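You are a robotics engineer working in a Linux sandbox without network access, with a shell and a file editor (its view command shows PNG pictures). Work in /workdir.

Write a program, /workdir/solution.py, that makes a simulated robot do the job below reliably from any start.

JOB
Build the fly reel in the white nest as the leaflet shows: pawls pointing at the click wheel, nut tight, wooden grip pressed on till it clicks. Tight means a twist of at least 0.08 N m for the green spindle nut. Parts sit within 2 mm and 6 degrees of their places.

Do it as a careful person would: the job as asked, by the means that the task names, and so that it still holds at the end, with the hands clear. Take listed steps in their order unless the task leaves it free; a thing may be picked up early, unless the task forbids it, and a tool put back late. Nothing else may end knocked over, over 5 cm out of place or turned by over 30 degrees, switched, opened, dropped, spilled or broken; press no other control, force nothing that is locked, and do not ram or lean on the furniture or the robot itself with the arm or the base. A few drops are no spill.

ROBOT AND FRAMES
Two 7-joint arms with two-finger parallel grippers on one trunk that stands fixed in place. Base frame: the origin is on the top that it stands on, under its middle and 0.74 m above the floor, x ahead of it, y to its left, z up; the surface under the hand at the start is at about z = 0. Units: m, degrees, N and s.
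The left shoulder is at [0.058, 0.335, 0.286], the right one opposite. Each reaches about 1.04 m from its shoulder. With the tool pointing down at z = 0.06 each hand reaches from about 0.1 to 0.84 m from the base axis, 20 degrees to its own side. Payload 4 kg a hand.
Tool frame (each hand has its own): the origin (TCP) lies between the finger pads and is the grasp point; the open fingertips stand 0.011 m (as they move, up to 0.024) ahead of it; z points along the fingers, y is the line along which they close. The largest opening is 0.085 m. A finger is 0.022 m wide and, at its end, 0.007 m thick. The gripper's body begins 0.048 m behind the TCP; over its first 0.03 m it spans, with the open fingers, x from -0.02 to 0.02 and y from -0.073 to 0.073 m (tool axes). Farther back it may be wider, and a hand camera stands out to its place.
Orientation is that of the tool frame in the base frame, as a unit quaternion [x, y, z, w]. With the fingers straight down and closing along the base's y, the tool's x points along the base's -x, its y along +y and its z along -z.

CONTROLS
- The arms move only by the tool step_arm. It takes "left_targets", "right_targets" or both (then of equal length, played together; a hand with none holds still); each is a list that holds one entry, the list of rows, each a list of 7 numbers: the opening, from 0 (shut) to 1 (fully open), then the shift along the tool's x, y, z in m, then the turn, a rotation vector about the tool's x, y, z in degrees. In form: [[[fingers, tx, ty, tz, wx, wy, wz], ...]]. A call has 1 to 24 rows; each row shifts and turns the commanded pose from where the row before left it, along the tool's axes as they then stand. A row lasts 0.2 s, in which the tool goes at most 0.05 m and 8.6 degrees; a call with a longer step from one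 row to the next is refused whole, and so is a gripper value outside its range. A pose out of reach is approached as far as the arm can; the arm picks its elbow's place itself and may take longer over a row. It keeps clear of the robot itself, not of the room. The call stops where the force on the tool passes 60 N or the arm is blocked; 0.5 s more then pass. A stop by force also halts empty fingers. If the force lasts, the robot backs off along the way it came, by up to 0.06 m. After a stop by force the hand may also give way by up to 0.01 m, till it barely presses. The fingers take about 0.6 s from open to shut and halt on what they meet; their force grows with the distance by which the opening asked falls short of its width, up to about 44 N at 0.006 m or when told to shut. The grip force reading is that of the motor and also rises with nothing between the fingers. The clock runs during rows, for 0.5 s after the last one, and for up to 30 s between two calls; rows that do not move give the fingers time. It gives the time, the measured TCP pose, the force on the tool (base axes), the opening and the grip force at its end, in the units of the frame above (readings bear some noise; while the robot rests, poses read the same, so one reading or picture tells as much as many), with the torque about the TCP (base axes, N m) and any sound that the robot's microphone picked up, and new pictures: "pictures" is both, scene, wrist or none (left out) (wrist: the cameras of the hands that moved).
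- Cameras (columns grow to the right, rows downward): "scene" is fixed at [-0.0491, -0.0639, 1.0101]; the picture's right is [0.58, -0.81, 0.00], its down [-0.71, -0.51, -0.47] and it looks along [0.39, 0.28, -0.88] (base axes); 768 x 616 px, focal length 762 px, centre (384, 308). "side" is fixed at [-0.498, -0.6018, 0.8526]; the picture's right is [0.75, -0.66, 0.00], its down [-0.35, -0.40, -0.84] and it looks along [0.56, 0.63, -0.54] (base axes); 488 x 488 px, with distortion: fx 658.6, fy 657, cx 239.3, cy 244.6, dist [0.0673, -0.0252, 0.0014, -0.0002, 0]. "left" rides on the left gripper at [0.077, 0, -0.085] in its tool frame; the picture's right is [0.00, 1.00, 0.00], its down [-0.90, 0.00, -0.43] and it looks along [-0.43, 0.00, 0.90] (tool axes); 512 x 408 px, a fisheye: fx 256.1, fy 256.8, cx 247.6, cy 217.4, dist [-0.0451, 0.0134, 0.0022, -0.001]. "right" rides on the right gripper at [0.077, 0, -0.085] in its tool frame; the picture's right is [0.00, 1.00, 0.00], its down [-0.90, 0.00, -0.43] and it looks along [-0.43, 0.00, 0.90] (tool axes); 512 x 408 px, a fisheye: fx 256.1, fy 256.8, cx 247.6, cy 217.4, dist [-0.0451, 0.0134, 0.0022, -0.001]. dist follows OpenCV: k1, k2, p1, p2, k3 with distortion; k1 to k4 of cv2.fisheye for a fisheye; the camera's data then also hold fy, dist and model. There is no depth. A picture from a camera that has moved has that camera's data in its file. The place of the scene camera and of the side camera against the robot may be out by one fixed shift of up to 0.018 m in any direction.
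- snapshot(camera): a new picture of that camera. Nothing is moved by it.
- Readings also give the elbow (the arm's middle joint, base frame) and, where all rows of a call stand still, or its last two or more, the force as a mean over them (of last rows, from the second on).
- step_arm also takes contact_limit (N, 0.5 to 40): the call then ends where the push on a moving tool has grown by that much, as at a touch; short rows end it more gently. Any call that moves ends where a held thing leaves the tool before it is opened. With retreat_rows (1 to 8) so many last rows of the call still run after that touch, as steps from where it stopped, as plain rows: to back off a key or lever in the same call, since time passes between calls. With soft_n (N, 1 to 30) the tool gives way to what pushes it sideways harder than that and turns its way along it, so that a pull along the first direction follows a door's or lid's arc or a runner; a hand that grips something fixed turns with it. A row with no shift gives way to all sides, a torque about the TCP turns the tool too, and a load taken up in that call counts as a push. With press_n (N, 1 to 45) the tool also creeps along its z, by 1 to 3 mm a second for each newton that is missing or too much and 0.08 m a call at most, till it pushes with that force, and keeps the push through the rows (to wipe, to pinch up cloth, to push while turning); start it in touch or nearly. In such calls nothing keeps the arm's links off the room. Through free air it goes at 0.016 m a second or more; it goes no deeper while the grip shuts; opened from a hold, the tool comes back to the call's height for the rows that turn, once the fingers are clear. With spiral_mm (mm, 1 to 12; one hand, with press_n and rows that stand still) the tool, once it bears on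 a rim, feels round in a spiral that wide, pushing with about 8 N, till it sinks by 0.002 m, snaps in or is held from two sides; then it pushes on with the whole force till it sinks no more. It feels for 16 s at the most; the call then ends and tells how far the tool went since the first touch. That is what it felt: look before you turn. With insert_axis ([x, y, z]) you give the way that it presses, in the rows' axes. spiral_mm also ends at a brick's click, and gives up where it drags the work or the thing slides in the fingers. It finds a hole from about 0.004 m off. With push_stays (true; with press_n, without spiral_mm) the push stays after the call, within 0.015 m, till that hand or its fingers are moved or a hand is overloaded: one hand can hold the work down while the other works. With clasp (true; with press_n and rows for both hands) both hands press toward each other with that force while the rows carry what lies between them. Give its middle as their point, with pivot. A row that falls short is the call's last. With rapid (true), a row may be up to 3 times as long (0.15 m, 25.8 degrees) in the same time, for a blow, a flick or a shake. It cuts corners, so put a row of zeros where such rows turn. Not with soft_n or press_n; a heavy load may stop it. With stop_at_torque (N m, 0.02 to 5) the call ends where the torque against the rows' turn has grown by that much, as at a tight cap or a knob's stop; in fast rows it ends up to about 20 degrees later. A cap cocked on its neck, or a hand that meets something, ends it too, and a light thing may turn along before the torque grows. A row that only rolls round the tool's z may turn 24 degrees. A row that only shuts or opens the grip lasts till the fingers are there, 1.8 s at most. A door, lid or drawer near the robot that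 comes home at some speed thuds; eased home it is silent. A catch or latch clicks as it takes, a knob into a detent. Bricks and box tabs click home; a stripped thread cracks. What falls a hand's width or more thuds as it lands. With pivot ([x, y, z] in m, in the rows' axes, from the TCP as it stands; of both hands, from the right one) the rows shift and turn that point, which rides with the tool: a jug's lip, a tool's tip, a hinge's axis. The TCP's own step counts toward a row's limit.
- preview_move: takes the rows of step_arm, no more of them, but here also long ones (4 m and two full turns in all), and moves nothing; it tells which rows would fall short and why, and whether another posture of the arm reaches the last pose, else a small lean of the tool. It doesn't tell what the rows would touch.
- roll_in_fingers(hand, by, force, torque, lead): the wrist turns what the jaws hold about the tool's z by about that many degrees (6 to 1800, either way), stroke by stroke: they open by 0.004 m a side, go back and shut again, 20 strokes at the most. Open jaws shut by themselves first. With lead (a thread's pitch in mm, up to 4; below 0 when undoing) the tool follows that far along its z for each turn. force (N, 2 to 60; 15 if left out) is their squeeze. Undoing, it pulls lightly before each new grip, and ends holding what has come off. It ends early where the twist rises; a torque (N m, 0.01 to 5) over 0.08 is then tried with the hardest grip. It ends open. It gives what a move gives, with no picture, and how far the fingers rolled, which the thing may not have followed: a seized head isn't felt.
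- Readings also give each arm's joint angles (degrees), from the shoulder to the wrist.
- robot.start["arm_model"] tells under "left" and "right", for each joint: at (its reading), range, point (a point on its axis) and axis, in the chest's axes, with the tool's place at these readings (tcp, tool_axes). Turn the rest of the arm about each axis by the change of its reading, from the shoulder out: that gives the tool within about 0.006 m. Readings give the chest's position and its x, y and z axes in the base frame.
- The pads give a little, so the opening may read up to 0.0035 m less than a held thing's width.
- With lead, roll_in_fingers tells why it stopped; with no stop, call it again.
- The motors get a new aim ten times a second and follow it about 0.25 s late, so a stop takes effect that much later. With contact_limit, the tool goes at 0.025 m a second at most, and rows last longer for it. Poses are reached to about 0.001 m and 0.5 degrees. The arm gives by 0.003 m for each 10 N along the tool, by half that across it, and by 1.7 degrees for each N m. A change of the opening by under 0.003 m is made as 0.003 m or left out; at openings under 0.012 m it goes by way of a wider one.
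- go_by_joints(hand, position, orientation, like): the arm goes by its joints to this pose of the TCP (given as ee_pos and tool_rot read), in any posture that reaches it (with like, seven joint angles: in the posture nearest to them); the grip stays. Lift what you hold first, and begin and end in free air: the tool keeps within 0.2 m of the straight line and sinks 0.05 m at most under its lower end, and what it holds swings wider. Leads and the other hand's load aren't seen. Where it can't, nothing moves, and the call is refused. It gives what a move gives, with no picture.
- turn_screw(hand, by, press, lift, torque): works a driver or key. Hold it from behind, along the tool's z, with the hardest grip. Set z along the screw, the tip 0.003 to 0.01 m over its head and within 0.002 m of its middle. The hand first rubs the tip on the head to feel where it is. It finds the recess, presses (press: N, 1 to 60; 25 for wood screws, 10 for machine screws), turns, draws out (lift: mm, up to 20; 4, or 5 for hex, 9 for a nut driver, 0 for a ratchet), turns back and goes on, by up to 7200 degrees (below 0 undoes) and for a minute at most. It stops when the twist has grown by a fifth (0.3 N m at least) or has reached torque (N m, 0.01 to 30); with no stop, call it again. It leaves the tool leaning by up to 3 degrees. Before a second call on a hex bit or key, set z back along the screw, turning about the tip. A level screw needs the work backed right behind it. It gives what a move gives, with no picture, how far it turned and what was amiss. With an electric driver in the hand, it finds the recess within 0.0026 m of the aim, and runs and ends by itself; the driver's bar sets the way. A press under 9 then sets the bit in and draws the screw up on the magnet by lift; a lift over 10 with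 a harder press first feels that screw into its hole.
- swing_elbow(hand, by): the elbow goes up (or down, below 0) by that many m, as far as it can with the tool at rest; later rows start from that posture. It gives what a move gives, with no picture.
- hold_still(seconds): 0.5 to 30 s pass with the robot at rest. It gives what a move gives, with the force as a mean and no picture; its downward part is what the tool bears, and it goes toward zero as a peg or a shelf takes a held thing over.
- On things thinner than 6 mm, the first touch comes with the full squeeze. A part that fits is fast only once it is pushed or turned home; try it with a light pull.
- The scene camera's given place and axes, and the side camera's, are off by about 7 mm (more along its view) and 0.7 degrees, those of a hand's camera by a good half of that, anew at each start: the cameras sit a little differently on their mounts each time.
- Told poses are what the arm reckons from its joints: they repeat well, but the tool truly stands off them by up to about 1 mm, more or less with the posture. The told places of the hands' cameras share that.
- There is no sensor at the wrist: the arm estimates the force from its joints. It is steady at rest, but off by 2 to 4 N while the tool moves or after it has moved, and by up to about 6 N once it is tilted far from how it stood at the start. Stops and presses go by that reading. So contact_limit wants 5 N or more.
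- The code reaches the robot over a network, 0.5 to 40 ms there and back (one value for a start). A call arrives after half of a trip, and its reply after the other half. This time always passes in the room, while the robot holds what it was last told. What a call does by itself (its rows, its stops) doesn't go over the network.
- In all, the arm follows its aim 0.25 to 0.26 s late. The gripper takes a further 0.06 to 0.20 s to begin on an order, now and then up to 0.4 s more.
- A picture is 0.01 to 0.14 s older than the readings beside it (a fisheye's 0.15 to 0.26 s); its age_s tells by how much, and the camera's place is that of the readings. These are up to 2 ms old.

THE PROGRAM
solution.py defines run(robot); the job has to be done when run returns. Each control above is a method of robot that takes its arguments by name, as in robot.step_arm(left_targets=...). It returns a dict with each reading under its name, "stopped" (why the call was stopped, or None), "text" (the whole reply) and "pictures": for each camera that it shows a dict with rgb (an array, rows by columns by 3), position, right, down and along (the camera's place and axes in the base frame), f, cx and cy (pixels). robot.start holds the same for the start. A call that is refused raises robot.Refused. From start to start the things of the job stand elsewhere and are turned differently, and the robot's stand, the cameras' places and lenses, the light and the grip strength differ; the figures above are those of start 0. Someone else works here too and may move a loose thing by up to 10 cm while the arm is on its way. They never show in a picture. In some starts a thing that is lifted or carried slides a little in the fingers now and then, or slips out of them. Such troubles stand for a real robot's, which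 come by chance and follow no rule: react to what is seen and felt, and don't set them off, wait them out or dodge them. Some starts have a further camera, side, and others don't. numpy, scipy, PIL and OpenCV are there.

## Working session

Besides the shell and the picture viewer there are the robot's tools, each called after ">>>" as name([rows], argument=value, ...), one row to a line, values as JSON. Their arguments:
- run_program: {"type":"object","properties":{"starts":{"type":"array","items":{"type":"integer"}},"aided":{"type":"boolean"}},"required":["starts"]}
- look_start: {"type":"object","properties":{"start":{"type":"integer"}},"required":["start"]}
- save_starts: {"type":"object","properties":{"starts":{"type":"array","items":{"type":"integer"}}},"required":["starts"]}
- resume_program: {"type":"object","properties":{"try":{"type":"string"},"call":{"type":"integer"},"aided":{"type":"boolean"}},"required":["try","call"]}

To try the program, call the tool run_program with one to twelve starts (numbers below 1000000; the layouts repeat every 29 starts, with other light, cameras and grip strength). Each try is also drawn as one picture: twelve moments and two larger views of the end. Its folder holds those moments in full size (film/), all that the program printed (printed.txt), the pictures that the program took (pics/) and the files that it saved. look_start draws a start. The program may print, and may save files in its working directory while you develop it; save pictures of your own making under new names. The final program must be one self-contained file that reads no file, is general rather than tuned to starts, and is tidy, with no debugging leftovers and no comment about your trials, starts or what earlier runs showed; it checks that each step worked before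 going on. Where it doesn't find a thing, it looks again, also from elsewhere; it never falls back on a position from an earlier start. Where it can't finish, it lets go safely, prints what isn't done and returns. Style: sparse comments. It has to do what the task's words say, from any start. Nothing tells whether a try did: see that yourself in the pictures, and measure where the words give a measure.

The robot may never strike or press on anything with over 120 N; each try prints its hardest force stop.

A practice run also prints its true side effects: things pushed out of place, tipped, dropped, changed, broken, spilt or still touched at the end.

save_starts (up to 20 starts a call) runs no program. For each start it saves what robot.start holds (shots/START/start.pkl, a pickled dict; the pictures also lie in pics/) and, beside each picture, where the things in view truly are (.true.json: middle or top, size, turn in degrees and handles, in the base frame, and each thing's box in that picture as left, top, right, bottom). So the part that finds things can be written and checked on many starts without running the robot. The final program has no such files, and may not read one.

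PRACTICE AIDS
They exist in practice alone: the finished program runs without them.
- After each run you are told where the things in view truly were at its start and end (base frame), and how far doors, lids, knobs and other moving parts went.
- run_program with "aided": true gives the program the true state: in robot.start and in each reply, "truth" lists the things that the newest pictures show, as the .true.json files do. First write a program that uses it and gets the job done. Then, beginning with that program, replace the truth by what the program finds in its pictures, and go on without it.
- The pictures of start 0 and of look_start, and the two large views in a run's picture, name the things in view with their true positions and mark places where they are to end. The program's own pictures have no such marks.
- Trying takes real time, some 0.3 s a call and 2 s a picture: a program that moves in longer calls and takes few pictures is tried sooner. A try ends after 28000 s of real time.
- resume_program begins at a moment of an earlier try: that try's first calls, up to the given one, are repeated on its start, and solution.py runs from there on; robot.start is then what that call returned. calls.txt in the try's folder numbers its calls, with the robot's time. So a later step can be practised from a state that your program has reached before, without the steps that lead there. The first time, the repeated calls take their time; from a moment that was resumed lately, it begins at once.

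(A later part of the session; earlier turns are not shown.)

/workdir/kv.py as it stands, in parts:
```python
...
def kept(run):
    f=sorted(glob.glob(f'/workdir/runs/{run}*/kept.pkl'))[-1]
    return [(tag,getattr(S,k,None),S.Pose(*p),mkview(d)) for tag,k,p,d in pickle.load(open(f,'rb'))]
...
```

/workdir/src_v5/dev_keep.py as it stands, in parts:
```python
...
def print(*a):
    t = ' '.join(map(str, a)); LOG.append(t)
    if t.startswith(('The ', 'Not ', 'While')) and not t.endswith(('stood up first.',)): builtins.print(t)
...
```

```bash
cd /workdir && cut -c1-260 runs/050_start75/log.txt | grep -v "^    push" | head -230
```

```text
== state 0 frame call 5
right fix [-2.5  -0.31 -1.27] [-0.31  0.55 -0.07] nest [0.36 0.04 0.  ] -6.3443950930492585 0.15064951817652175 6
   unwound [-58.3, 27.2, 20.8, 64.0, -9.2, 90.2, -38.0]
left fix [-1.69 -1.26 -6.07] [ 0.1   0.3  -0.27] nest [0.36 0.04 0.  ] -6.4157707112370295 0.148089958809166 6
stock 12 / 12 [('fram', 424, 279, 0, 0.45), ('spoo', 346, -173, 0, 0.96), ('clic', 122, 49, 0, 0.76), ('nut', 133, 175, 0, 0.7), ('spac', 253, 102, 0, 0.82), ('pawl', 161, -134, 0, 0.71), ('pawl', 148, -70, 0, 0.64), ('spri', 219, -4, 0, 0.68), ('spri', 518, 1
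plan frame left [84. -0.] [84. -0.] [ 0.   0.  57.2] 8 0.2 [  50.   15.   31.  113.   -0.   73. -158.]
  seen [-0.74 -2.  ] -0.1 0.54
  seen [-0.33 -0.11] -0.4 0.42
  down [-0.39  0.14 -1.1 ] False [0.4 1.8 0.4]
  closed 0.0076 0.4 [-0.18  0.29  0.21] 0.1
  carried 0.0076 0.39 [-0. -0. -0.] 0.1
  lowered [ 0.37 -0.56  3.11] True [-0.5  2.1  0.7] 
  placed [ 0.37 -0.62] -0.2 0.47
== state 1 click wheel call 60
plan click wheel left [15. -0.] [53. -0.] [ 0.    0.   25.68] 23 0.7 [  63.   30.   26.  110.  -18.   44. -110.]
  seen [-0.37  0.25] 0.0 0.7
  seen [42.55 47.73] 0.0 0.63
The click wheel once more: it lay elsewhere.
== state 2 click wheel call 64
plan click wheel left [30. -0.] [53. -0.] [ 0.    0.   25.68] 23 0.9 [ 80.  29.   3. 136.  -5.  15. -87.]
  seen [0.37 0.09] 0.0 0.66
  seen [-0.27 -0.11] 0.0 0.59
  down [ 0.18 -0.3   0.12] False [0.  2.9 1.8]
  closed 0.0221 0.56 [ 0.07 -0.06 -0.18] -0.1
The DROP click wheel [-36.  -1. 105.] [([-34.0, -1.0, 14.0], 0)]
The click wheel once more: it slipped out of the fingers.
== state 3 click wheel call 74
   unwound [-59.7, 27.1, 19.8, 64.1, -9.0, 90.5, -37.8]
stock 11 / 11 [('spoo', 346, -173, 0, 0.95), ('clic', 321, 39, 10, 0.83), ('nut', 133, 175, 0, 0.69), ('spac', 253, 102, 0, 0.83), ('pawl', 161, -135, 0, 0.73), ('pawl', 147, -70, 0, 0.64), ('spri', 218, -3, 0, 0.67), ('spri', 517, 155, 0, 0.63), ('bear', 351,
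plan click wheel right [180.  30.] [180.  30.] [-3.98  0.   27.48] 23 3.9 [ 10.  54. -78.  79.  52.  87.  97.]
  seen [-0.11  0.21] 0.0 0.48
  seen [0.09 0.26] 0.0 0.41
  down [0.24 0.31 0.02] False [ 0.  -0.8  0.8]
  closed 0.0223 0.3 [-0.5  -0.09 -1.1 ] -0.0
  carried 0.0223 0.26 [0.13 0.05 0.  ] -0.0
  lowered [0.98 0.52 2.91] True [ 0.8 -0.3  1.9] 
  seen [1.02 0.48] 0.0 0.39
The click wheel once more: it had to be moved first.
== state 4 click wheel call 101
plan click wheel right [120.  -0.] [113.  -0.] [ 0.    0.   25.68] 23 0.1 [ 40.  60. -52.  90.  84.  71.  58.]
  seen [ 0.36 -0.06] 0.0 0.48
  seen [0.06 0.31] 0.0 0.37
  down [ 0.5  -0.32 -0.38] False [-0.7  0.1  0.6]
  closed 0.0223 0.3 [ 0.35 -0.63  0.13] 0.0
  carried 0.0223 0.34 [-0.11  0.06  0.  ] -0.0
  base [-0.    0.26] 0.16 0.43
  lowered [0.39 0.35 2.45] False [ 0.1 -1.8  3.8] 
  base [ 0.35 -0.08] -1.23 0.42
  placed [ 0.79 -0.48] 0.0 0.45
== state 5 pawl call 114
plan pawl left [-88.  -0.] [262.  -0.] [-4.   0.  28.7] 12 4.7 [ 24.  33. -52.  66.  26.  93. -64.]
  seen [0.23 0.19] 8.4 0.62
  seen [ 0.15 -0.16] -0.1 0.37
  down [-2.16 -0.26 -0.7 ] False [-0.7 -0.1  2. ]
  closed 0.012 0.16 [-0.69 -0.24  0.84] 0.2
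  carried 0.012 0.26 [ 0.31  0.27 -0.  ] -0.0
  base [0.91 0.6 ] 0.0 0.26
  lowered [-0.59  0.12 -0.06] False [-2.3  2.4  0.9] 
  base [-0.25 -0.28] 1.13 0.27
  placed [0.4  0.11] 0.0 0.81
== state 6 pawl call 131
plan pawl left [230.  -0.] [83. -0.] [-4.   0.  28.7] 12 3.6 [  9.  51. -65. 105.  54.  61.   2.]
  seen [0.23 0.13] 2.4 0.67
  seen [-0.13  0.02] 0.8 0.48
  down [-1.25  0.59 -0.3 ] False [-1.6  2.7  3.2]
  closed 0.012 0.23 [ 0.49  0.18 -0.12] 0.1
The DROP pawl [-25. -33. 105.] [([-2.0, -21.0, 14.0], 0), ([-106.0, -76.0, 4.0], 0)]
The pawl once more: it slipped out of the fingers.
== state 7 pawl call 142
   unwound [-59.1, 26.9, 20.8, 64.6, -9.4, 90.0, -37.4]
stock 9 / 9 [('spoo', 346, -173, 0, 0.97), ('nut', 133, 175, 0, 0.69), ('spac', 253, 102, 0, 0.84), ('pawl', 244, -29, 0, 0.69), ('spri', 518, 155, 0, 0.67), ('spri', 218, -3, 0, 0.62), ('bear', 351, 164, 0, 0.99), ('bear', 143, -9, 0, 0.95), ('grip', 212, 55,
plan pawl right [-59.  -0.] [69. -0.] [-3.86  1.04 28.7 ] 12 6.5 [ 10.  50. -72.  79.  47.  84. 100.]
  seen [-0.06  0.47] 2.7 0.68
  seen [ 0.15 -0.45] 0.8 0.51
  down [-0.22  0.34 -0.2 ] False [ 0.  -0.6 -0.6]
  closed 0.0132 0.26 [ 0.37 -0.68  0.52] 0.2
  carried 0.0132 0.21 [ 4.33 -0.81 -0.  ] -16.1
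The pawl once more: it slid in the fingers.
== state 8 pawl call 167
  carried 0.0132 0.15 [ 3.6  -0.05  0.  ] -0.0
  lowered [-0.1  -0.22  4.61] True [-0.4 -1.1  0.7] 
The pawl once more: it did not stay where it was put.
== state 9 pawl call 174
stock 9 / 9 [('spoo', 346, -173, 0, 0.96), ('nut', 133, 175, 0, 0.68), ('spac', 253, 102, 0, 0.83), ('pawl', 267, 33, 0, 0.39), ('spri', 517, 155, 0, 0.66), ('spri', 297, 13, 6, 0.53), ('bear', 351, 164, 0, 0.99), ('bear', 142, -9, 0, 0.88), ('grip', 212, 55, 
   unwound [-58.9, 27.1, 21.1, 64.2, -9.5, 90.4, -37.2]
stock 9 / 9 [('spoo', 346, -173, 0, 0.96), ('nut', 133, 175, 0, 0.68), ('spac', 253, 103, 0, 0.88), ('pawl', 267, 33, 0, 0.39), ('spri', 517, 155, 0, 0.66), ('spri', 297, 13, 6, 0.53), ('bear', 352, 164, 0, 1.0), ('bear', 142, -9, 0, 0.88), ('grip', 214, 56, 0
stock 9 / 9 [('spoo', 346, -172, 0, 0.97), ('nut', 133, 175, 0, 0.68), ('spac', 253, 103, 0, 0.88), ('pawl', 267, 33, 0, 0.39), ('spri', 518, 155, 0, 0.68), ('spri', 296, 11, 6, 0.55), ('bear', 352, 164, 0, 1.0), ('bear', 144, -9, 0, 0.91), ('grip', 214, 56, 0
plan pawl left [-19.  -0.] [-30.  -0.] [-7.    1.19 25.5 ] 14 1.5 [ -75.   35. -102.  141.   41.   36.    4.]
The pawl once more: it was not where it had been seen.
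== state 10 pawl call 227
   unwound [-59.0, 26.9, 20.6, 64.4, -9.0, 90.0, -37.5]
stock 9 / 9 [('spoo', 346, -173, 0, 0.96), ('nut', 133, 176, 0, 0.7), ('spac', 253, 102, 0, 0.82), ('pawl', 266, 34, 0, 0.36), ('spri', 517, 154, 0, 0.64), ('spri', 297, 14, 6, 0.51), ('bear', 351, 164, 0, 0.99), ('bear', 143, -9, 0, 0.93), ('grip', 212, 54, 0
stock 9 / 9 [('spoo', 346, -173, 0, 0.96), ('nut', 133, 176, 0, 0.7), ('spac', 253, 103, 0, 0.89), ('pawl', 267, 35, 0, 0.37), ('spri', 518, 155, 0, 0.66), ('spri', 297, 14, 6, 0.51), ('bear', 352, 164, 0, 1.0), ('bear', 143, -9, 0, 0.93), ('grip', 214, 56, 0,
stock 9 / 9 [('spoo', 346, -172, 0, 0.97), ('nut', 133, 176, 0, 0.7), ('spac', 253, 103, 0, 0.89), ('pawl', 267, 35, 0, 0.37), ('spri', 518, 155, 0, 0.67), ('spri', 297, 11, 6, 0.55), ('bear', 352, 164, 0, 1.0), ('bear', 144, -9, 0, 0.94), ('grip', 214, 56, 0,
plan pawl right [ 2. -0.] [ 0. -0.] [-7.    1.19 25.5 ] 14 4.0 [ 48.  63. -31.  32.  27.  89. -64.]
The pawl once more: it was not where it had been seen.
== state 11 pawl call 281
stock 9 / 9 [('spoo', 345, -172, 0, 0.95), ('nut', 133, 175, 0, 0.68), ('spac', 253, 102, 0, 0.83), ('pawl', 267, 34, 0, 0.39), ('spri', 517, 155, 0, 0.64), ('spri', 297, 14, 6, 0.54), ('bear', 351, 164, 0, 0.99), ('bear', 143, -9, 0, 0.93), ('grip', 212, 55, 
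   unwound [-59.4, 26.9, 20.0, 64.5, -8.9, 90.0, -37.4]
stock 9 / 9 [('spoo', 346, -173, 0, 0.97), ('nut', 133, 175, 0, 0.68), ('spac', 253, 103, 0, 0.87), ('pawl', 267, 34, 0, 0.39), ('spri', 517, 155, 0, 0.64), ('spri', 297, 14, 6, 0.54), ('bear', 351, 164, 0, 0.99), ('bear', 143, -9, 0, 0.93), ('grip', 212, 55, 
stock 9 / 9 [('spoo', 346, -172, 0, 0.98), ('nut', 132, 175, 0, 0.68), ('spac', 253, 103, 0, 0.87), ('pawl', 267, 34, 0, 0.39), ('spri', 517, 155, 0, 0.68), ('spri', 295, 11, 6, 0.55), ('bear', 351, 164, 0, 0.99), ('bear', 143, -9, 0, 0.93), ('grip', 212, 55, 
plan pawl left [-13.  -0.] [-30.  -0.] [-7.    1.19 25.5 ] 14 1.6 [ -75.   34. -101.  141.   40.   36.    6.]
The pawl once more: it was not where it had been seen.
== state 12 pawl call 335
   unwound [-59.0, 26.9, 20.8, 64.5, -9.4, 90.0, -37.0]
stock 9 / 9 [('spoo', 346, -172, 0, 0.96), ('nut', 133, 175, 0, 0.68), ('spac', 253, 102, 0, 0.82), ('pawl', 266, 34, 0, 0.41), ('spri', 518, 155, 0, 0.65), ('spri', 298, 14, 6, 0.55), ('bear', 352, 164, 0, 0.99), ('bear', 143, -9, 0, 0.93), ('grip', 212, 56, 
stock 9 / 9 [('spoo', 346, -172, 0, 0.96), ('nut', 133, 175, 0, 0.68), ('spac', 253, 102, 0, 0.88), ('pawl', 266, 35, 0, 0.41), ('spri', 518, 155, 0, 0.66), ('spri', 298, 14, 6, 0.55), ('bear', 352, 164, 0, 1.0), ('bear', 143, -9, 0, 0.93), ('grip', 212, 56, 0
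stock 9 / 9 [('spoo', 345, -173, 0, 0.97), ('nut', 133, 175, 0, 0.68), ('spac', 253, 102, 0, 0.88), ('pawl', 266, 35, 0, 0.41), ('spri', 517, 155, 0, 0.69), ('spri', 298, 14, 6, 0.55), ('bear', 352, 164, 0, 1.0), ('bear', 144, -9, 0, 0.94), ('grip', 212, 56, 0
plan pawl right [ -5. -15.] [  0. -15.] [-1.92  1.19 27.52] 14 1.4 [ 48.  63. -31.  32.  27.  89. -64.]
The pawl once more: it was not where it had been seen.
== state 13 pawl call 389
stock 9 / 9 [('spoo', 345, -172, 0, 0.96), ('nut', 133, 175, 0, 0.72), ('spac', 252, 102, 0, 0.84), ('pawl', 267, 34, 0, 0.43), ('spri', 517, 155, 0, 0.64), ('spri', 298, 14, 6, 0.53), ('bear', 351, 164, 0, 0.99), ('bear', 143, -9, 0, 0.92), ('grip', 212, 55, 
   unwound [-59.5, 27.1, 19.8, 64.3, -8.8, 90.1, -37.8]
stock 9 / 9 [('spoo', 345, -172, 0, 0.96), ('nut', 133, 175, 0, 0.72), ('spac', 253, 103, 0, 0.88), ('pawl', 267, 34, 0, 0.43), ('spri', 518, 155, 0, 0.68), ('spri', 298, 14, 6, 0.53), ('bear', 352, 164, 0, 1.0), ('bear', 143, -9, 0, 0.92), ('grip', 212, 55, 0
stock 9 / 9 [('spoo', 346, -172, 0, 0.98), ('nut', 133, 175, 0, 0.72), ('spac', 253, 103, 0, 0.88), ('pawl', 267, 34, 0, 0.43), ('spri', 518, 155, 0, 0.68), ('spri', 298, 14, 6, 0.53), ('bear', 352, 164, 0, 1.0), ('bear', 144, -9, 0, 0.92), ('grip', 212, 55, 0
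plan pawl left [-25.  15.] [-30.  15.] [ 1.92  1.19 27.52] 14 1.4 [ -74.   36. -103.  141.   42.   36.    2.]
  seen [ 2.57 -3.69] 8.4 0.27
  seen [ 0.94 -0.9 ] -6.9 0.23
  down [-0.41  0.09 -0.32] False [-2.9  0.5  4.1]
  closed 0.0079 0.05 [-1.16  1.36 -0.92] 9.6
The pawl once more: the fingers did not get it.
== state 14 pawl call 447
plan pawl left [-23.  -0.] [-30.  -0.] [-7.    1.19 25.5 ] 14 2.5 [ 20.  53. -46. 107.  35.  51. -60.]
The pawl once more: it was not where it had been seen.
== state 15 pawl call 450
   unwound [-58.8, 27.0, 21.3, 64.5, -9.5, 90.1, -37.3]
stock 9 / 9 [('spoo', 346, -172, 0, 0.95), ('nut', 133, 175, 0, 0.68), ('spac', 252, 102, 0, 0.82), ('pawl', 266, 33, 0, 0.34), ('spri', 518, 155, 0, 0.64), ('spri', 300, 19, 6, 0.57), ('bear', 351, 164, 0, 0.99), ('bear', 143, -9, 0, 0.93), ('grip', 212, 55, 
stock 9 / 9 [('spoo', 346, -172, 0, 0.97), ('nut', 133, 175, 0, 0.68), ('spac', 253, 103, 0, 0.88), ('pawl', 268, 32, 0, 0.36), ('spri', 518, 155, 0, 0.64), ('spri', 296, 21, 6, 0.55), ('bear', 352, 164, 0, 1.0), ('bear', 143, -9, 0, 0.93), ('grip', 214, 56, 0
stock 9 / 9 [('spoo', 346, -172, 0, 0.97), ('nut', 133, 175, 0, 0.68), ('spac', 253, 103, 0, 0.88), ('pawl', 268, 32, 0, 0.36), ('spri', 518, 155, 0, 0.7), ('spri', 300, 19, 6, 0.57), ('bear', 352, 164, 0, 1.0), ('bear', 143, -9, 0, 0.93), ('grip', 214, 56, 0,
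plan pawl right [-39.  -0.] [-60.  -0.] [-0.  -7.  26.2] 8 3.7 [ 48.  63. -32.  32.  28.  89. -64.]
  seen [-4.45  2.46] 16.2 0.34
  seen [-0.92 -0.55] -0.9 0.2
  down [-0.1   0.29 -0.1 ] False [ 0.4 -1.5  0.7]
  closed 0.0079 0.12 [ 0.03 -0.88  0.49] -3.4
  carried 0.0079 0.14 [ 0.03  0.09 -0.  ] -0.3
  lowered [-0.28  0.15  3.4 ] True [1.3 0.6 1.8] 
  seen [-2.95  2.36] 12.9 0.24
The pawl once more: it had to be moved first.
== state 16 pawl call 513
plan pawl left [223.  -0.] [ 30. -60.] [ 8.    1.19 25.5 ] 14 3.8 [ 26.  32. -47.  64.  23.  92. -62.]
  seen [ 3.26 -1.64] -17.1 0.24
  seen [ 1.68 -3.75] 16.5 0.25
  down [-1.74 -0.79  7.5 ] True [-1.3  0.4  3.7]
The pawl once more: the fingers met something.
== state 17 pawl call 523
plan pawl left [222.  -0.] [ 30. -60.] [ 8.    1.19 25.5 ] 14 6.1 [ 22.  64. -62.  93.  62.  64.  36.]
  seen [-0.05 -0.51] -2.4 0.3
  seen [-0.12  0.55] 4.5 0.25
  down [-0.9  -0.85  7.4 ] True [-0.4  0.8  3.8]
The pawl once more: the fingers met something.
== state 18 pawl call 528
plan pawl left [224.  -0.] [210.  -0.] [ 0.    1.19 25.5 ] 14 0.0 [ 22.  64. -62.  93.  62.  63.  34.]
  seen [-0.04 -0.35] -3.6 0.27
  seen [-0.15 -0.04] 3.3 0.26
  down [-0.33 -0.95  7.4 ] True [-2.1  1.6  2.5]
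The pawl once more: the fingers met something.
== state 19 pawl call 533
plan pawl left [224.  15.] [210.  15.] [ 1.92  1.19 27.52] 14 1.0 [ 21.  63. -61.  93.  61.  63.  36.]
  seen [-0.06  0.07] -3.6 0.29
  seen [0.05 0.72] 6.0 0.32
  down [-0.23 -1.08  7.08] True [-0.7  2.6  2.7]
The pawl once more: the fingers met something.
== state 20 pawl call 538
The pawl once more: it could not be gripped.
== state 21 pawl call 538
   unwound [-58.9, 27.1, 20.5, 64.3, -8.9, 90.2, -37.8]
stock 8 / 9 [('spoo', 346, -173, 0, 0.96), ('nut', 133, 175, 0, 0.71), ('spac', 253, 102, 0, 0.84), ('spri', 517, 155, 0, 0.67), ('spri', 373, -99, 0, 0.51), ('bear', 351, 164, 0, 0.99), ('bear', 143, -9, 0, 0.91), ('grip', 212, 55, 0, 0.64)]
stock 9 / 9 [('spoo', 346, -173, 0, 0.96), ('nut', 133, 175, 0, 0.71), ('spac', 253, 103, 0, 0.88), ('pawl', 355, -73, 0, 0.34), ('spri', 517, 155, 0, 0.67), ('spri', 373, -99, 0, 0.51), ('bear', 352, 164, 0, 1.0), ('bear', 143, -9, 0, 0.91), ('grip', 214, 56,
stock 9 / 9 [('spoo', 345, -172, 0, 0.98), ('nut', 133, 175, 0, 0.71), ('spac', 253, 103, 0, 0.88), ('pawl', 358, -76, 0, 0.34), ('spri', 517, 155, 0, 0.67), ('spri', 373, -99, 0, 0.51), ('bear', 352, 164, 0, 1.0), ('bear', 144, -9, 0, 0.92), ('grip', 214, 56,
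plan pawl right [130.  -0.] [150.  -0.] [ 0.   0.  26.2] 8 2.1 [ 48.  63. -31.  31.  28.  90. -64.]
  seen [0.15 0.49] -12.0 0.31
  seen [ 0.84 -0.77] 10.2 0.21
  down [-0.33  0.45 -0.1 ] False [ 0.4 -0.2  0.7]
  closed 0.0079 0.23 [ 0.17 -1.07 -0.21] -1.8
  carried 0.0079 0.27 [-0.08  0.11  0.  ] -1.1
  lowered [ 0.27 -0.08  2.69] True [-1.1 -0.7  0.5] 
  seen [-0.84  0.4 ] -0.9 0.26
The pawl once more: it had to be moved first.
Not done: the pawl could not be fitted. Still to fit: pawl, spring, spring, bearing, spacer, bearing, spool, nut, grip
The verdict: 11 seen; frame z 0.037 tilt 0 odd: [('pawl spring', np.float64(178.5), 44.0, 0), ('small spool bearing', np.float64(215.6), 0, 0), ('red pawl', np.float64(131.1), 70.0, 90), ('pawl spring', np.float64(115.3), 69.0, 90), ('small spool bearing', np.
```

```bash
cd /workdir && ls runs/047_start72 runs/047_start72/film | head -40; cat runs/047_start72/printed.txt; for s in 67 73 74; do echo "=== $s"; grep -n "^The \|^Not" runs/050_start$s/log.txt | cut -c1-200; done
```

```text
runs/047_start72:
calls.txt
film
film.png
kept.pkl
log.txt
pics
printed.txt
solution.py
states.pkl

runs/047_start72/film:
00_0s.png
01_23s.png
02_63s.png
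03_95s.png
04_128s.png
05_163s.png
06_229s.png
07_290s.png
08_364s.png
09_449s.png
10_744s.png
11_846s.png
The spring once more: it had to be moved first.
The spring once more: it lay elsewhere.
The grip once more: it had to be moved first.
The fly reel is built.
The verdict: 11 seen; frame z 0.037 tilt 0 odd: []
=== 67
20:The DROP click wheel [-36. -17. 105.] [([-20.0, -4.0, 14.0], 180)]
21:The click wheel once more: it slipped out of the fingers.
29:The click wheel once more: the fingers met something.
37:The click wheel once more: the fingers did not get it.
42:The click wheel once more: it lay elsewhere.
52:The click wheel once more: it had to be moved first.
82:The DROP pawl [ -1. -86. 105.] [([-2.0, -86.0, 5.0], 90), ([-3.0, 21.0, 14.0], 0)]
83:The pawl once more: it slipped out of the fingers.
95:The pawl once more: it had to be moved first.
105:The pawl once more: it had to be stood up first.
123:The DROP spring [ 30.  -3. 105.] [([8.0, -13.0, 19.0], 90)]
124:The spring once more: it slipped out of the fingers.
131:The spring once more: the fingers met something.
133:The spring once more: it seemed to lie out of reach.
139:The spring once more: it lay elsewhere.
143:The spring once more: it lay elsewhere.
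145:The spring once more: it seemed to lie out of reach.
155:The spring once more: the fingers did not get it.
158:The spring once more: it was not where it had been seen.
168:The spring once more: the fingers met something.
174:The spring once more: the fingers met something.
180:The spring once more: the fingers met something.
184:The spring once more: it lay elsewhere.
190:The spring once more: the fingers met something.
192:The spring once more: it could not be gripped.
202:The spring once more: the fingers met something.
209:The spring once more: the fingers did not get it.
210:Not done: the spring could not be fitted. Still to fit: spring, spring, bearing, spacer, bearing, spool, nut, grip
211:The verdict: 11 seen; frame z 0.042 tilt 6 odd: [('bronze click wheel', np.float64(6.1), 0, 174), ('red pawl', np.float64(7.2), 8.0, 174), ('pawl spring', np.float64(173.9), 26.0, 0), ('small spoo
=== 73
20:The DROP click wheel [-22. -13. 105.] [([-21.0, -13.0, 14.0], 0)]
21:The click wheel once more: it slipped out of the fingers.
26:The click wheel once more: it lay elsewhere.
30:The click wheel once more: it lay elsewhere.
40:The click wheel once more: it had to be moved first.
72:The pawl once more: it had to be moved first.
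80:The DROP pawl [-10. -64. 105.] [([-3.0, 21.0, 14.0], 0)]
81:The pawl once more: it slipped out of the fingers.
101:The DROP spring [-17.  19. 105.] [([-36.0, 5.0, 18.0], 169)]
102:The spring once more: it slipped out of the fingers.
113:The left arm keeps its posture.
116:The spring once more: the hand did not get there.
140:The spring once more: it had to be moved first.
147:The spring once more: the fingers did not get it.
165:The DROP spring [-65. -55. 105.] [([3.0, 31.0, 14.0], 180), ([-96.0, -12.0, 3.0], 90)]
166:The spring once more: it slipped out of the fingers.
174:The spring once more: the fingers met something.
180:The spring once more: the fingers met something.
187:The spring once more: the fingers did not get it.
191:The spring once more: it lay elsewhere.
199:The spring once more: the fingers did not get it.
201:The spring once more: it could not be gripped.
211:The spring once more: it lay elsewhere.
219:The spring once more: the fingers did not get it.
223:The spring once more: it lay elsewhere.
233:The spring once more: it had to be stood up first.
241:The spring once more: it slipped out of the fingers.
249:The spring once more: the fingers did not get it.
256:The spring once more: the fingers did not get it.
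264:The spring once more: it slipped out of the fingers.
284:The DROP bearing [-36.  16. 105.] [([-30.0, -7.0, 14.0], 180)]
285:The bearing once more: it slipped out of the fingers.
294:The bearing once more: it slipped out of the fingers.
335:The DROP spacer [  5.  23. 106.] [([35.0, -10.0, 17.0], 90)]
336:The spacer once more: it slipped out of the fingers.
339:The spacer once more: it seemed to lie out of reach.
345:Not done: the spacer lies out of reach. Still to fit: spacer, bearing, spool, nut, grip
346:The verdict: 11 seen; frame z 0.037 tilt 0 odd: [('pawl spring', np.float64(0.1), 1.0, 180), ('small spool bearing', np.float64(167.4), 0, 0), ('red pawl', np.float64(1.7), 53.0, 0), ('small spool
=== 74
12:The frame once more: it slid in the fingers.
31:The DROP click wheel [-58. -31. 105.] []
32:The click wheel once more: it slipped out of the fingers.
38:Not done: no click wheel is to be seen. Still to fit: click wheel, pawl, pawl, spring, spring, bearing, spacer, bearing, spool, nut, grip
39:The verdict: 11 seen; frame z 0.037 tilt 0 odd: [('bronze click wheel', np.float64(1009.4), 0, 180), ('red pawl', np.float64(125.4), 50.0, 0), ('pawl spring', np.float64(191.6), 1.0, 0), ('small sp
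```

```bash
cd /workdir && sed -n 1,16p runs/050_start74/log.txt | cut -c1-200; echo; sed -n 165,283p runs/050_start73/log.txt | cut -c1-170 | grep -v unwound
```

```text
== state 0 frame call 3
right fix [ 0.96 -1.58 -4.19] [-0.17 -0.2   0.03] nest [0.34 0.18 0.  ] 6.361114485979584 0.28237390010058355 6
   unwound [-58.7, 27.3, 20.6, 63.8, -9.3, 90.3, -38.1]
left fix [1.46 2.14 0.31] [-0.4  -0.12 -0.01] nest [0.34 0.18 0.  ] 6.358574891324166 0.14518192247266942 6
stock 12 / 12 [('fram', 352, 423, 0, 0.46), ('spoo', 405, 58, 0, 0.9), ('clic', 177, 77, 0, 0.75), ('nut', 119, 173, 0, 0.68), ('spac', 387, 282, 0, 0.69), ('pawl', 268, 53, 0, 0.68), ('pawl', 115, -2
plan frame left [140.  -0.] [246.  -0.] [ 0.   0.  57.2] 8 0.7 [  16.   10.   12.  118.   10.   70. -149.]
  seen [ 0.22 -0.31] -0.2 0.44
  seen [ 0.19 -0.38] 0.0 0.4
  down [ 0.33 -0.17 -0.2 ] False [ 0.3  1.5 -0.8]
  closed 0.0077 0.32 [-0.11 -0.06  0.15] 0.1
  carried 0.0077 0.21 [-0.93 -1.02  0.  ] 0.0
The frame once more: it slid in the fingers.
== state 1 frame call 56
  carried 0.0077 0.17 [-1.02 -1.02 -0.  ] 0.5
  lowered [ 0.42 -0.62 11.05] True [-0.1  0.7  0. ] 
  seen [ 0.76 -0.17] 0.0 0.43

The DROP spring [-65. -55. 105.] [([3.0, 31.0, 14.0], 180), ([-96.0, -12.0, 3.0], 90)]
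The spring once more: it slipped out of the fingers.
== state 16 spring call 297
stock 7 / 7 [('spoo', 406, -19, 0, 0.85), ('nut', 140, 258, 0, 0.61), ('spac', 293, 404, 0, 0.78), ('spri', 250, 134, 0, 0.61), ('bear', 191, 251, 0, 0.94), ('bear', 241,
plan spring right [65. 15.] [60. 15.] [ 1.19 18.17 24.78] 47 4.9 [ 32.  58. -69.  57.  52.  92.  97.]
  seen [ 0.22 -0.26] -0.2 0.6
  seen [0.31 0.16] 0.5 0.51
  down [-2.17 -0.14  2.12] False [0.8 0.1 9.4]
The spring once more: the fingers met something.
== state 17 spring call 321
plan spring right [65. 30.] [60. 30.] [ 2.72 18.17 25.3 ] 47 6.0 [ 48.  64. -44.  74.  38.  73. -31.]
  seen [-0.16  0.02] -0.7 0.57
  seen [-0.13 -0.31] 0.4 0.5
  down [-2.19 -0.24  2.4 ] True [-0.9  3.1  4.3]
The spring once more: the fingers met something.
== state 18 spring call 326
plan spring right [65. -0.] [60. -0.] [ 0.   18.17 26.86] 47 6.2 [ 54.  74. -44.  52.  33.  96. -23.]
  seen [-0.11  0.37] -0.1 0.61
  seen [0.29 0.04] 0.6 0.51
  down [-1.24  0.13 -0.26] False [-0.3  1.4  2.6]
  closed 0.0096 0.12 [-0.37 -0.23 -3.04] 0.2
The spring once more: the fingers did not get it.
== state 19 spring call 333
plan spring right [65. -0.] [60. -0.] [ 7.   18.17 26.86] 47 7.6 [ 45.  54. -42.  94.  45.  50. -41.]
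  seen [-15.89  10.34] 0.4 0.58
The spring once more: it lay elsewhere.
== state 20 spring call 336
plan spring right [65. -0.] [-30. -60.] [ 8.   18.17 21.36] 47 5.2 [ 44.  48. -46.  89.  39.  60. -35.]
  seen [0.01 0.25] 0.5 0.6
  seen [-0.13 -0.24] -0.2 0.48
  down [-1.22 -0.71 -0.76] False [0.1 1.  3.9]
   SHORT [221.52 158.71  21.36] [66. -0.] [224.6 159.4  30.5] [66. -0.] [-0.7  0.1  6.3] [47.5, 55.1, -41.8, 90.6, 43.9, 51.6, -39.2] {'stopped': 'stopped in row 4 (right
  closed 0.0 0.2 [ -5.62   6.01 -12.88] -4.7
The spring once more: the fingers did not get it.
== state 21 spring call 345
The spring once more: it could not be gripped.
== state 22 spring call 345
stock 7 / 7 [('spoo', 406, -18, 0, 0.86), ('nut', 141, 258, 0, 0.61), ('spac', 292, 404, 0, 0.78), ('spri', 189, 168, 0, 0.62), ('bear', 192, 251, 0, 0.93), ('bear', 241,
   preview 16 right hand would fall short: row 11, 12, 13, 14 (row 11: the arm would meet the robot's body; short by 0.0 m and 4.0 degrees; another posture of the arm rea
   preview 22 right hand would fall short: row 11, 12, 13, 14, 15, 16 (row 11: the arm would meet the robot's body; short by 0.0 m and 9.0 degrees; another posture of the
   preview 22 right hand would fall short: row 11, 12, 13, 14, 15, 16 (row 11: the arm would meet the robot's body; short by 0.0 m and 13.0 degrees; another posture of th
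plan spring right [66. -0.] [60. -0.] [ 0.   18.17 21.36] 47 1.0 [ 28.  31. -40.  64.  20.  91. -58.]
  seen [0.66 1.71] -5.2 0.47
  seen [ 31.64 -16.48] -174.8 0.54
The spring once more: it lay elsewhere.
== state 23 spring call 376
plan spring right [65. -0.] [-30. -60.] [ 8.   18.17 21.36] 47 1.8 [ 50.  53. -41.  91.  42.  52. -46.]
  seen [0.05 0.28] -0.4 0.57
  seen [-0.03 -0.06] 0.7 0.53
  down [-1.11 -1.65 -1.36] False [-0.3  1.3  3.8]
   SHORT [208.01 167.95  21.36] [66. -0.] [210.5 169.2  30.3] [66. -0.] [ 2.3 -1.2  8.9] [50.1, 55.1, -40.9, 89.7, 43.4, 51.6, -41.1] {'stopped': 'stopped in row 3 (right
  closed 0.0096 0.12 [-3.51  2.18 -8.72] -5.3
The spring once more: the fingers did not get it.
== state 24 spring call 385
plan spring right [66. -0.] [-30. -60.] [ 8.   18.17 21.36] 47 5.8 [ 50.  55. -41.  89.  43.  52. -41.]
  seen [-13.14  11.95] -0.1 0.6
The spring once more: it lay elsewhere.
== state 25 spring call 388
plan spring right [66. -0.] [-30. -60.] [ 8.   18.17 21.36] 47 1.8 [ 48.  49. -45.  87.  38.  60. -37.]
  seen [-0.28 -0.62] -1.0 0.62
  seen [-0.09  0.01] 0.2 0.5
  down [-1.83  0.   -1.96] False [-0.3  1.3  3.1]
  closed 0.0468 0.46 [ 0.45  0.05 -0.25] 0.2
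  carried 0.0468 0.48 [-0.11 -0.4  -0.  ] -0.1
  lowered [-1.59  0.9   2.89] True [2.1 0.5 3. ] 
  seen [-6.97  5.57] 51.5 0.52
The spring once more: it had to be stood up first.
== state 26 spring call 401
plan spring right [67. -0.] [17. -0.] [ 0.   0.  28.7] 11 3.9 [  96.   57.    4.  106.   48.   68. -162.]
  seen [0.11 0.44] -0.1 0.61
  seen [ 0.03 -0.15] 0.3 0.5
  down [-0.54 -0.05  0.5 ] False [-0.2  2.2  2.9]
  closed 0.0108 0.34 [ 0.08 -0.31 -0.27] -0.2
   SHORT [307.95 124.32  60.47] [17.  0.] [264.2 -33.5 105.5] [45.  0.] [-0.9 -0.3  2. ] [25.2, 31.5, -41.6, 117.8, 30.9, 42.3, -40.9] {'stopped': 'stopped in row 6 (righ
The spring once more: it slipped out of the fingers.
== state 27 spring call 410
stock 7 / 7 [('spoo', 406, -19, 0, 0.85), ('nut', 140, 258, 0, 0.61), ('spac', 293, 404, 0, 0.8), ('spri', 268, -30, 0, 0.6), ('bear', 241, 242, 0, 0.95), ('bear', 191, 2
plan spring left [45. -0.] [17. -0.] [ 0.   0.  28.7] 11 3.8 [  53.   13.   55.  118.    2.   69. -139.]
  seen [-0.57  1.13] -0.2 0.62
  seen [0.54 0.23] 0.1 0.47
  down [0.51 0.01 0.2 ] False [-1.9 -1.5  0.2]
  closed 0.0 0.2 [-1.12 -0.26 -1.87] 1.8
The spring once more: the fingers did not get it.
== state 28 spring call 437
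plan spring left [45. -0.] [17. -0.] [ 0.   0.  28.7] 11 7.7 [ 74.  40.  21. 113. -25.  32. -81.]
  seen [ 0.14 -0.82] 2.2 0.6
  seen [0.13 0.29] 0.0 0.49
  down [-0.16 -0.45 -0.4 ] False [-1.2 -0.5  0.5]
  closed 0.0 0.2 [-0.94  1.23 -2.03] 0.4
The spring once more: the fingers did not get it.
== state 29 spring call 444
plan spring left [17. -0.] [15. -0.] [ 0.   0.  28.7] 11 0.1 [ 74.  40.  21. 113. -26.  32. -83.]
  seen [ 0.01 -0.37] 5.4 0.56
  seen [0.12 0.25] -0.1 0.5
  down [-0.18  0.17 -0.7 ] False [-2.3 -1.5  1.4]
  closed 0.0103 0.42 [-0.    0.54 -0.36] -1.2
   SHORT [275.02 -70.89  49.06] [16. -0.] [275.2 -71.1  84.1] [16. -0.] [-2.5 -0.4  0.9] [72.9, 36.0, 16.6, 103.1, -14.2, 42.7, -65.1] {'stopped': 'stopped in row 4 (left
The spring once more: it slipped out of the fingers.
== state 30 spring call 452
stock 7 / 7 [('spoo', 406, -19, 0, 0.85), ('nut', 140, 258, 0, 0.65), ('spac', 293, 404, 0, 0.8), ('spri', 338, -74, 0, 0.62), ('bear', 192, 251, 0, 0.95), ('bear', 241, 
plan spring right [117.  -0.] [17. -0.] [ 0.   0.  28.7] 11 5.1 [ 32.  58. -68.  57.  52.  92.  97.]
  seen [0.04 0.39] 0.2 0.61
  seen [ 0.2  -0.21] -0.0 0.46
  down [-0.14 -0.2  -1.7 ] False [-1.2  0.6  2.4]
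  closed 0.0108 0.34 [ 0.25 -0.27  0.56] 0.1
  carried 0.0108 0.61 [-0.03 -0.15 -0.  ] 0.4
  base [-0.64  0.77] 0.2 0.36
  lowered [-0.75  0.51  1.96] True [1.6 1.2 4.6] 
  base [-1.49  0.54] -0.25 0.43
  placed [ 0.42 -0.55] 0.6 0.51
== state 31 bearing call 483
plan bearing right [ 0. -0.] [-13.  -0.] [ 0.  0. 26.] 16 1.8 [ 43.  45. -31.  88.  27.  55. -66.]
  seen [ 0.   -0.45] 0.0 0.9
  seen [-0.37  0.07] 0.0 0.97
  down [-0.51 -0.02 -0.5 ] False [0.1 0.4 4. ]
  closed 0.0161 0.97 [-0.01 -0.21  0.27] -0.1
```

```bash
cd /workdir && cat kv.py && python3 - <<'E'
from kv import *
K=kept('050_start73')
for i,(tag,kind,pose,v) in enumerate(K):
    if 'SPRING' in str(kind) or getattr(kind,'name','')=='spring':
        T=[t for t in (v.truth or []) if t['name']=='pawl spring']
        print(i,tag,(pose.p*1000).round(1),round(pose.yaw),(v.hand.p*1000).round(1),[(t['centre'],t['yaw'],t['tilt']) for t in T])
E
```

```text
from dv import *
def kept(run):
    f=sorted(glob.glob(f'/workdir/runs/{run}*/kept.pkl'))[-1]
    return [(tag,getattr(S,k,None),S.Pose(*p),mkview(d)) for tag,k,p,d in pickle.load(open(f,'rb'))]
if __name__=='__main__':
    K=kept(sys.argv[1]); a=int(sys.argv[2]) if len(sys.argv)>2 else 0; b=int(sys.argv[3]) if len(sys.argv)>3 else a+30
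    tags=sys.argv[4].split(',') if len(sys.argv)>4 else None
    ims=[]
    for i,(tag,k,p,v) in enumerate(K):
        if a<=i<b and (not tags or tag in tags):
            ims.append(draw(k,v,p,*((240,1) if k.radius>0.02 else (120,2) if k is S.SPRING else (80,3)),f'{i} {tag} {k.name}'))
    print(len(K)); save('a',tile(ims,6))
56 take [254.7 343.6   0. ] -35 [255.1 344.7 105.1] [([0.269, 0.333, 0.004], -125.0, 0), ([0.169, -0.066, 0.004], 172.0, 0)]
57 take [254.3 343.7   0. ] -35 [254.6 343.4  40.5] [([0.269, 0.333, 0.004], -125.0, 0), ([0.169, -0.066, 0.004], 172.0, 0)]
58 closed [254.6 343.1   0. ] -35 [254.2 343.9  28.6] [([0.269, 0.333, 0.004], -125.0, 0), ([0.169, -0.066, 0.004], 172.0, 0)]
65 take [308.8 173.3  10. ] -133 [293.6 161.1 104.3] [([0.295, 0.159, 0.018], -44.0, 169), ([0.169, -0.066, 0.004], 172.0, 0)]
66 take [309.1 174.3  10. ] -134 [296.5 160.1  47.5] [([0.295, 0.159, 0.018], -44.0, 169), ([0.169, -0.066, 0.004], 172.0, 0)]
67 closed [309.1 175.7  10. ] -132 [296.6 161.8  36.1] [([0.295, 0.16, 0.018], -44.0, 169), ([0.169, -0.066, 0.004], 172.0, 0)]
68 hover [309.  177.2  31.1] -131 [296.1 162.2  57.2] [([0.295, 0.16, 0.04], -44.0, 169), ([0.169, -0.066, 0.004], 172.0, 0)]
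69 down [309.1 175.7  10. ] -132 [295.4 160.9  76.2] [([0.295, 0.159, 0.018], -44.0, 169), ([0.169, -0.066, 0.004], 172.0, 0)]
70 take [308.6 174.5  10. ] -134 [288.9 152.7 104.8] [([0.295, 0.159, 0.018], -44.0, 169), ([0.169, -0.066, 0.004], 172.0, 0)]
71 take [309.5 174.9  10. ] -133 [288.8 153.1  49.3] [([0.295, 0.159, 0.018], -44.0, 169), ([0.169, -0.066, 0.004], 172.0, 0)]
72 closed [310.1 174.   10. ] -133 [289.7 153.3  37.9] [([0.296, 0.158, 0.018], -44.0, 170), ([0.169, -0.066, 0.004], 172.0, 0)]
73 hover [270.7   3.1  19.8] -152 [245.2  -9.8  47.7] [([0.252, -0.007, 0.029], -61.0, 170), ([0.169, -0.066, 0.004], 172.0, 0)]
74 down [271.4   4.5   0. ] -150 [246.4  -9.1  67.2] [([0.253, -0.007, 0.004], -59.0, 180), ([0.169, -0.066, 0.004], 172.0, 0)]
75 take [268.8   3.4   0. ] -149 [268.4   3.3 105. ] [([0.253, -0.007, 0.004], -59.0, 180), ([0.169, -0.066, 0.004], 172.0, 0)]
76 take [268.5   3.3   0. ] -149 [268.5   3.1  40.5] [([0.253, -0.007, 0.004], -59.0, 180), ([0.169, -0.066, 0.004], 172.0, 0)]
77 closed [269.4   2.7   0. ] -148 [268.8   2.8  30.8] [([0.254, -0.008, 0.004], -59.0, 180), ([0.169, -0.066, 0.004], 172.0, 0)]
78 take [269.7   2.6   0. ] -149 [268.3   3.1 105.1] [([0.254, -0.008, 0.004], -59.0, 180), ([0.169, -0.066, 0.004], 172.0, 0)]
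79 take [269.3   2.4   0. ] -149 [269.2   2.5  40.2] [([0.254, -0.008, 0.004], -59.0, 180), ([0.169, -0.066, 0.004], 172.0, 0)]
80 closed [268.6   2.3   0. ] -148 [268.4   2.3  28.4] [([0.253, -0.008, 0.004], -58.0, 180), ([0.169, -0.066, 0.004], 172.0, 0)]
81 hover [348.6 189.6  31.3] -178 [348.7 189.8  59.7] [([0.332, 0.188, 0.035], -88.0, 180), ([0.169, -0.066, 0.004], 172.0, 0)]
84 placed [348.5 189.4  10. ] -178 [347.6 188.1  95. ] [([0.331, 0.188, 0.014], -88.0, 180), ([0.169, -0.066, 0.004], 172.0, 0)]
85 take [173.1 -46.2   0. ] -98 [171.7 -47.8 104.4] [([0.331, 0.188, 0.014], -88.0, 180), ([0.169, -0.066, 0.004], 172.0, 0)]
86 take [172.9 -46.7   0. ] -98 [172.7 -46.1  40.2] [([0.331, 0.188, 0.014], -88.0, 180), ([0.169, -0.066, 0.004], 172.0, 0)]
87 closed [173.  -46.8   0. ] -98 [172.7 -47.1  28.5] [([0.331, 0.188, 0.014], -88.0, 180), ([0.169, -0.066, 0.004], 171.0, 0)]
94 take [250.6 133.3   0. ] 65 [233.1 141.2 104.4] [([0.331, 0.188, 0.014], -88.0, 180), ([0.234, 0.141, 0.003], 155.0, 90)]
95 take [250.9 133.5   0. ] 65 [233.7 141.8  42.8] [([0.331, 0.188, 0.014], -88.0, 180), ([0.234, 0.141, 0.003], 155.0, 90)]
96 take [250.8 133.5   0. ] 64 [233.7 143.5 104.1] [([0.331, 0.188, 0.014], -88.0, 180), ([0.234, 0.141, 0.003], 155.0, 90)]
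97 take [250.6 133.2   0. ] 65 [234.2 143.   43.6] [([0.331, 0.188, 0.014], -88.0, 180), ([0.234, 0.141, 0.003], 155.0, 90)]
98 take [250.5 133.6   0. ] 65 [232.6 141.  105.1] [([0.331, 0.188, 0.014], -88.0, 180), ([0.234, 0.141, 0.003], 155.0, 90)]
99 take [250.8 133.6   0. ] 65 [233.6 140.9  45.9] [([0.331, 0.188, 0.014], -88.0, 180), ([0.234, 0.141, 0.003], 155.0, 90)]
100 closed [250.9 134.4   0. ] 65 [234.2 142.3  29.8] [([0.331, 0.188, 0.014], -88.0, 180), ([0.218, 0.15, 0.003], 155.0, 90)]
101 take [234.9 143.9   0. ] 65 [236.3 147.3 103.8] [([0.331, 0.188, 0.014], -88.0, 180), ([0.218, 0.151, 0.003], 156.0, 90)]
102 take [234.9 144.2   0. ] 66 [220.8 158.8 104.2] [([0.331, 0.188, 0.014], -88.0, 180), ([0.218, 0.151, 0.003], 156.0, 90)]
103 take [234.8 144.    0. ] 66 [220.7 158.9  39.5] [([0.331, 0.188, 0.014], -88.0, 180), ([0.218, 0.151, 0.003], 156.0, 90)]
104 closed [230.7 145.    0. ] 61 [225.1 161.9  34.4] [([0.331, 0.188, 0.014], -88.0, 180), ([0.205, 0.16, 0.004], 156.0, 90)]
111 take [189.6 169.5   0. ] -120 [204.8 158.6 103.6] [([0.331, 0.188, 0.014], -88.0, 180), ([0.205, 0.16, 0.003], 156.0, 90)]
112 take [221.3 153.    0. ] 65 [205.  158.7  38.8] [([0.331, 0.188, 0.014], -88.0, 180), ([0.205, 0.16, 0.003], 156.0, 90)]
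113 take [221.3 153.3   0. ] 65 [207.8 166.3 103.5] [([0.331, 0.188, 0.014], -88.0, 180), ([0.205, 0.16, 0.003], 156.0, 90)]
114 take [221.3 153.2   0. ] 66 [207.6 166.4  39. ] [([0.331, 0.188, 0.014], -88.0, 180), ([0.205, 0.16, 0.003], 156.0, 90)]
115 closed [220.5 152.5   0. ] 60 [210.5 169.4  30.2] [([0.331, 0.188, 0.014], -88.0, 180), ([0.191, 0.171, 0.003], 156.0, 90)]
116 take [208.2 165.2   0. ] 66 [206.2 168.  101.4] [([0.331, 0.188, 0.014], -88.0, 180), ([0.191, 0.172, 0.003], 156.0, 90)]
117 take [207.9 164.5   0. ] 65 [193.5 179.5 102.3] [([0.331, 0.188, 0.014], -88.0, 180), ([0.191, 0.172, 0.003], 156.0, 90)]
118 take [207.8 164.5   0. ] 65 [193.  179.1  38.2] [([0.331, 0.188, 0.014], -88.0, 180), ([0.191, 0.172, 0.003], 156.0, 90)]
119 closed [207.1 165.5   0. ] 65 [193.9 180.   21.6] [([0.331, 0.188, 0.014], -88.0, 180), ([0.19, 0.173, 0.003], 157.0, 90)]
120 hover [273.2 -40.7  21.9] -30 [269.6 -17.2  39.4] [([0.331, 0.188, 0.014], -88.0, 180), ([0.28, -0.023, 0.023], 143.0, 150)]
121 down [271.2 -39.6   0. ] 0 [270.  -17.   60.8] [([0.331, 0.188, 0.014], -88.0, 180), ([0.275, -0.02, 0.004], 142.0, 180)]
122 take [264.3 -33.6   0. ] 51 [263.8 -33.3 104.7] [([0.331, 0.188, 0.014], -88.0, 180), ([0.275, -0.02, 0.004], 142.0, 180)]
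123 take [264.3 -33.8   0. ] 52 [263.7 -33.3  40.4] [([0.331, 0.188, 0.014], -88.0, 180), ([0.275, -0.02, 0.004], 142.0, 180)]
124 closed [264.1 -33.9   0. ] 51 [263.8 -33.7  29. ] [([0.331, 0.188, 0.014], -88.0, 180), ([0.275, -0.02, 0.004], 142.0, 180)]
131 take [267.5 -29.2   0. ] 30 [269.  -30.4 106. ] [([0.331, 0.188, 0.014], -88.0, 180), ([0.283, -0.022, 0.004], 120.0, 180)]
132 take [268. -29.   0.] 30 [268.5 -28.9  40.4] [([0.331, 0.188, 0.014], -88.0, 180), ([0.283, -0.022, 0.004], 120.0, 180)]
133 closed [268.3 -30.    0. ] 32 [269.1 -29.3  30.6] [([0.331, 0.188, 0.014], -88.0, 180), ([0.283, -0.022, 0.004], 122.0, 180)]
134 take [268.1 -29.8   0. ] 32 [268.8 -28.9 105.2] [([0.331, 0.188, 0.014], -88.0, 180), ([0.283, -0.022, 0.004], 122.0, 180)]
135 take [268.3 -29.5   0. ] 32 [268.5 -29.4  40.2] [([0.331, 0.188, 0.014], -88.0, 180), ([0.283, -0.022, 0.004], 122.0, 180)]
136 closed [267.5 -29.8   0. ] 32 [268.9 -30.4  30.7] [([0.331, 0.188, 0.014], -88.0, 180), ([0.283, -0.021, 0.004], 123.0, 180)]
137 take [268.3 -29.9   0. ] 38 [268.8 -29.4 104.9] [([0.331, 0.188, 0.014], -88.0, 180), ([0.282, -0.021, 0.004], 127.0, 180)]
138 take [268.4 -29.7   0. ] 38 [268.6 -29.9  39.8] [([0.331, 0.188, 0.014], -88.0, 180), ([0.282, -0.021, 0.004], 127.0, 180)]
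139 closed [268.3 -29.    0. ] 37 [268.6 -29.4  29.1] [([0.331, 0.188, 0.014], -88.0, 180), ([0.282, -0.02, 0.004], 127.0, 180)]
146 take [338.  -73.2   0. ] 102 [337.3 -73.7 104.6] [([0.331, 0.188, 0.014], -88.0, 180), ([0.334, -0.056, 0.004], 13.0, 0)]
147 take [338.2 -73.4   0. ] 102 [337.9 -73.2  38.9] [([0.331, 0.188, 0.014], -88.0, 180), ([0.334, -0.056, 0.004], 13.0, 0)]
148 closed [338.6 -73.2   0. ] 103 [338.4 -73.4  28.1] [([0.331, 0.188, 0.014], -88.0, 180), ([0.334, -0.056, 0.004], 13.0, 0)]
149 hover [308.1 124.   30.3] 3 [307.9 124.4  58.5] [([0.331, 0.188, 0.014], -88.0, 180), ([0.326, 0.125, 0.035], -87.0, 0)]
152 placed [307.6 125.1  10. ] 3 [307.4 125.7  95.1] [([0.331, 0.188, 0.014], -89.0, 180), ([0.326, 0.125, 0.014], -87.0, 0)]
```

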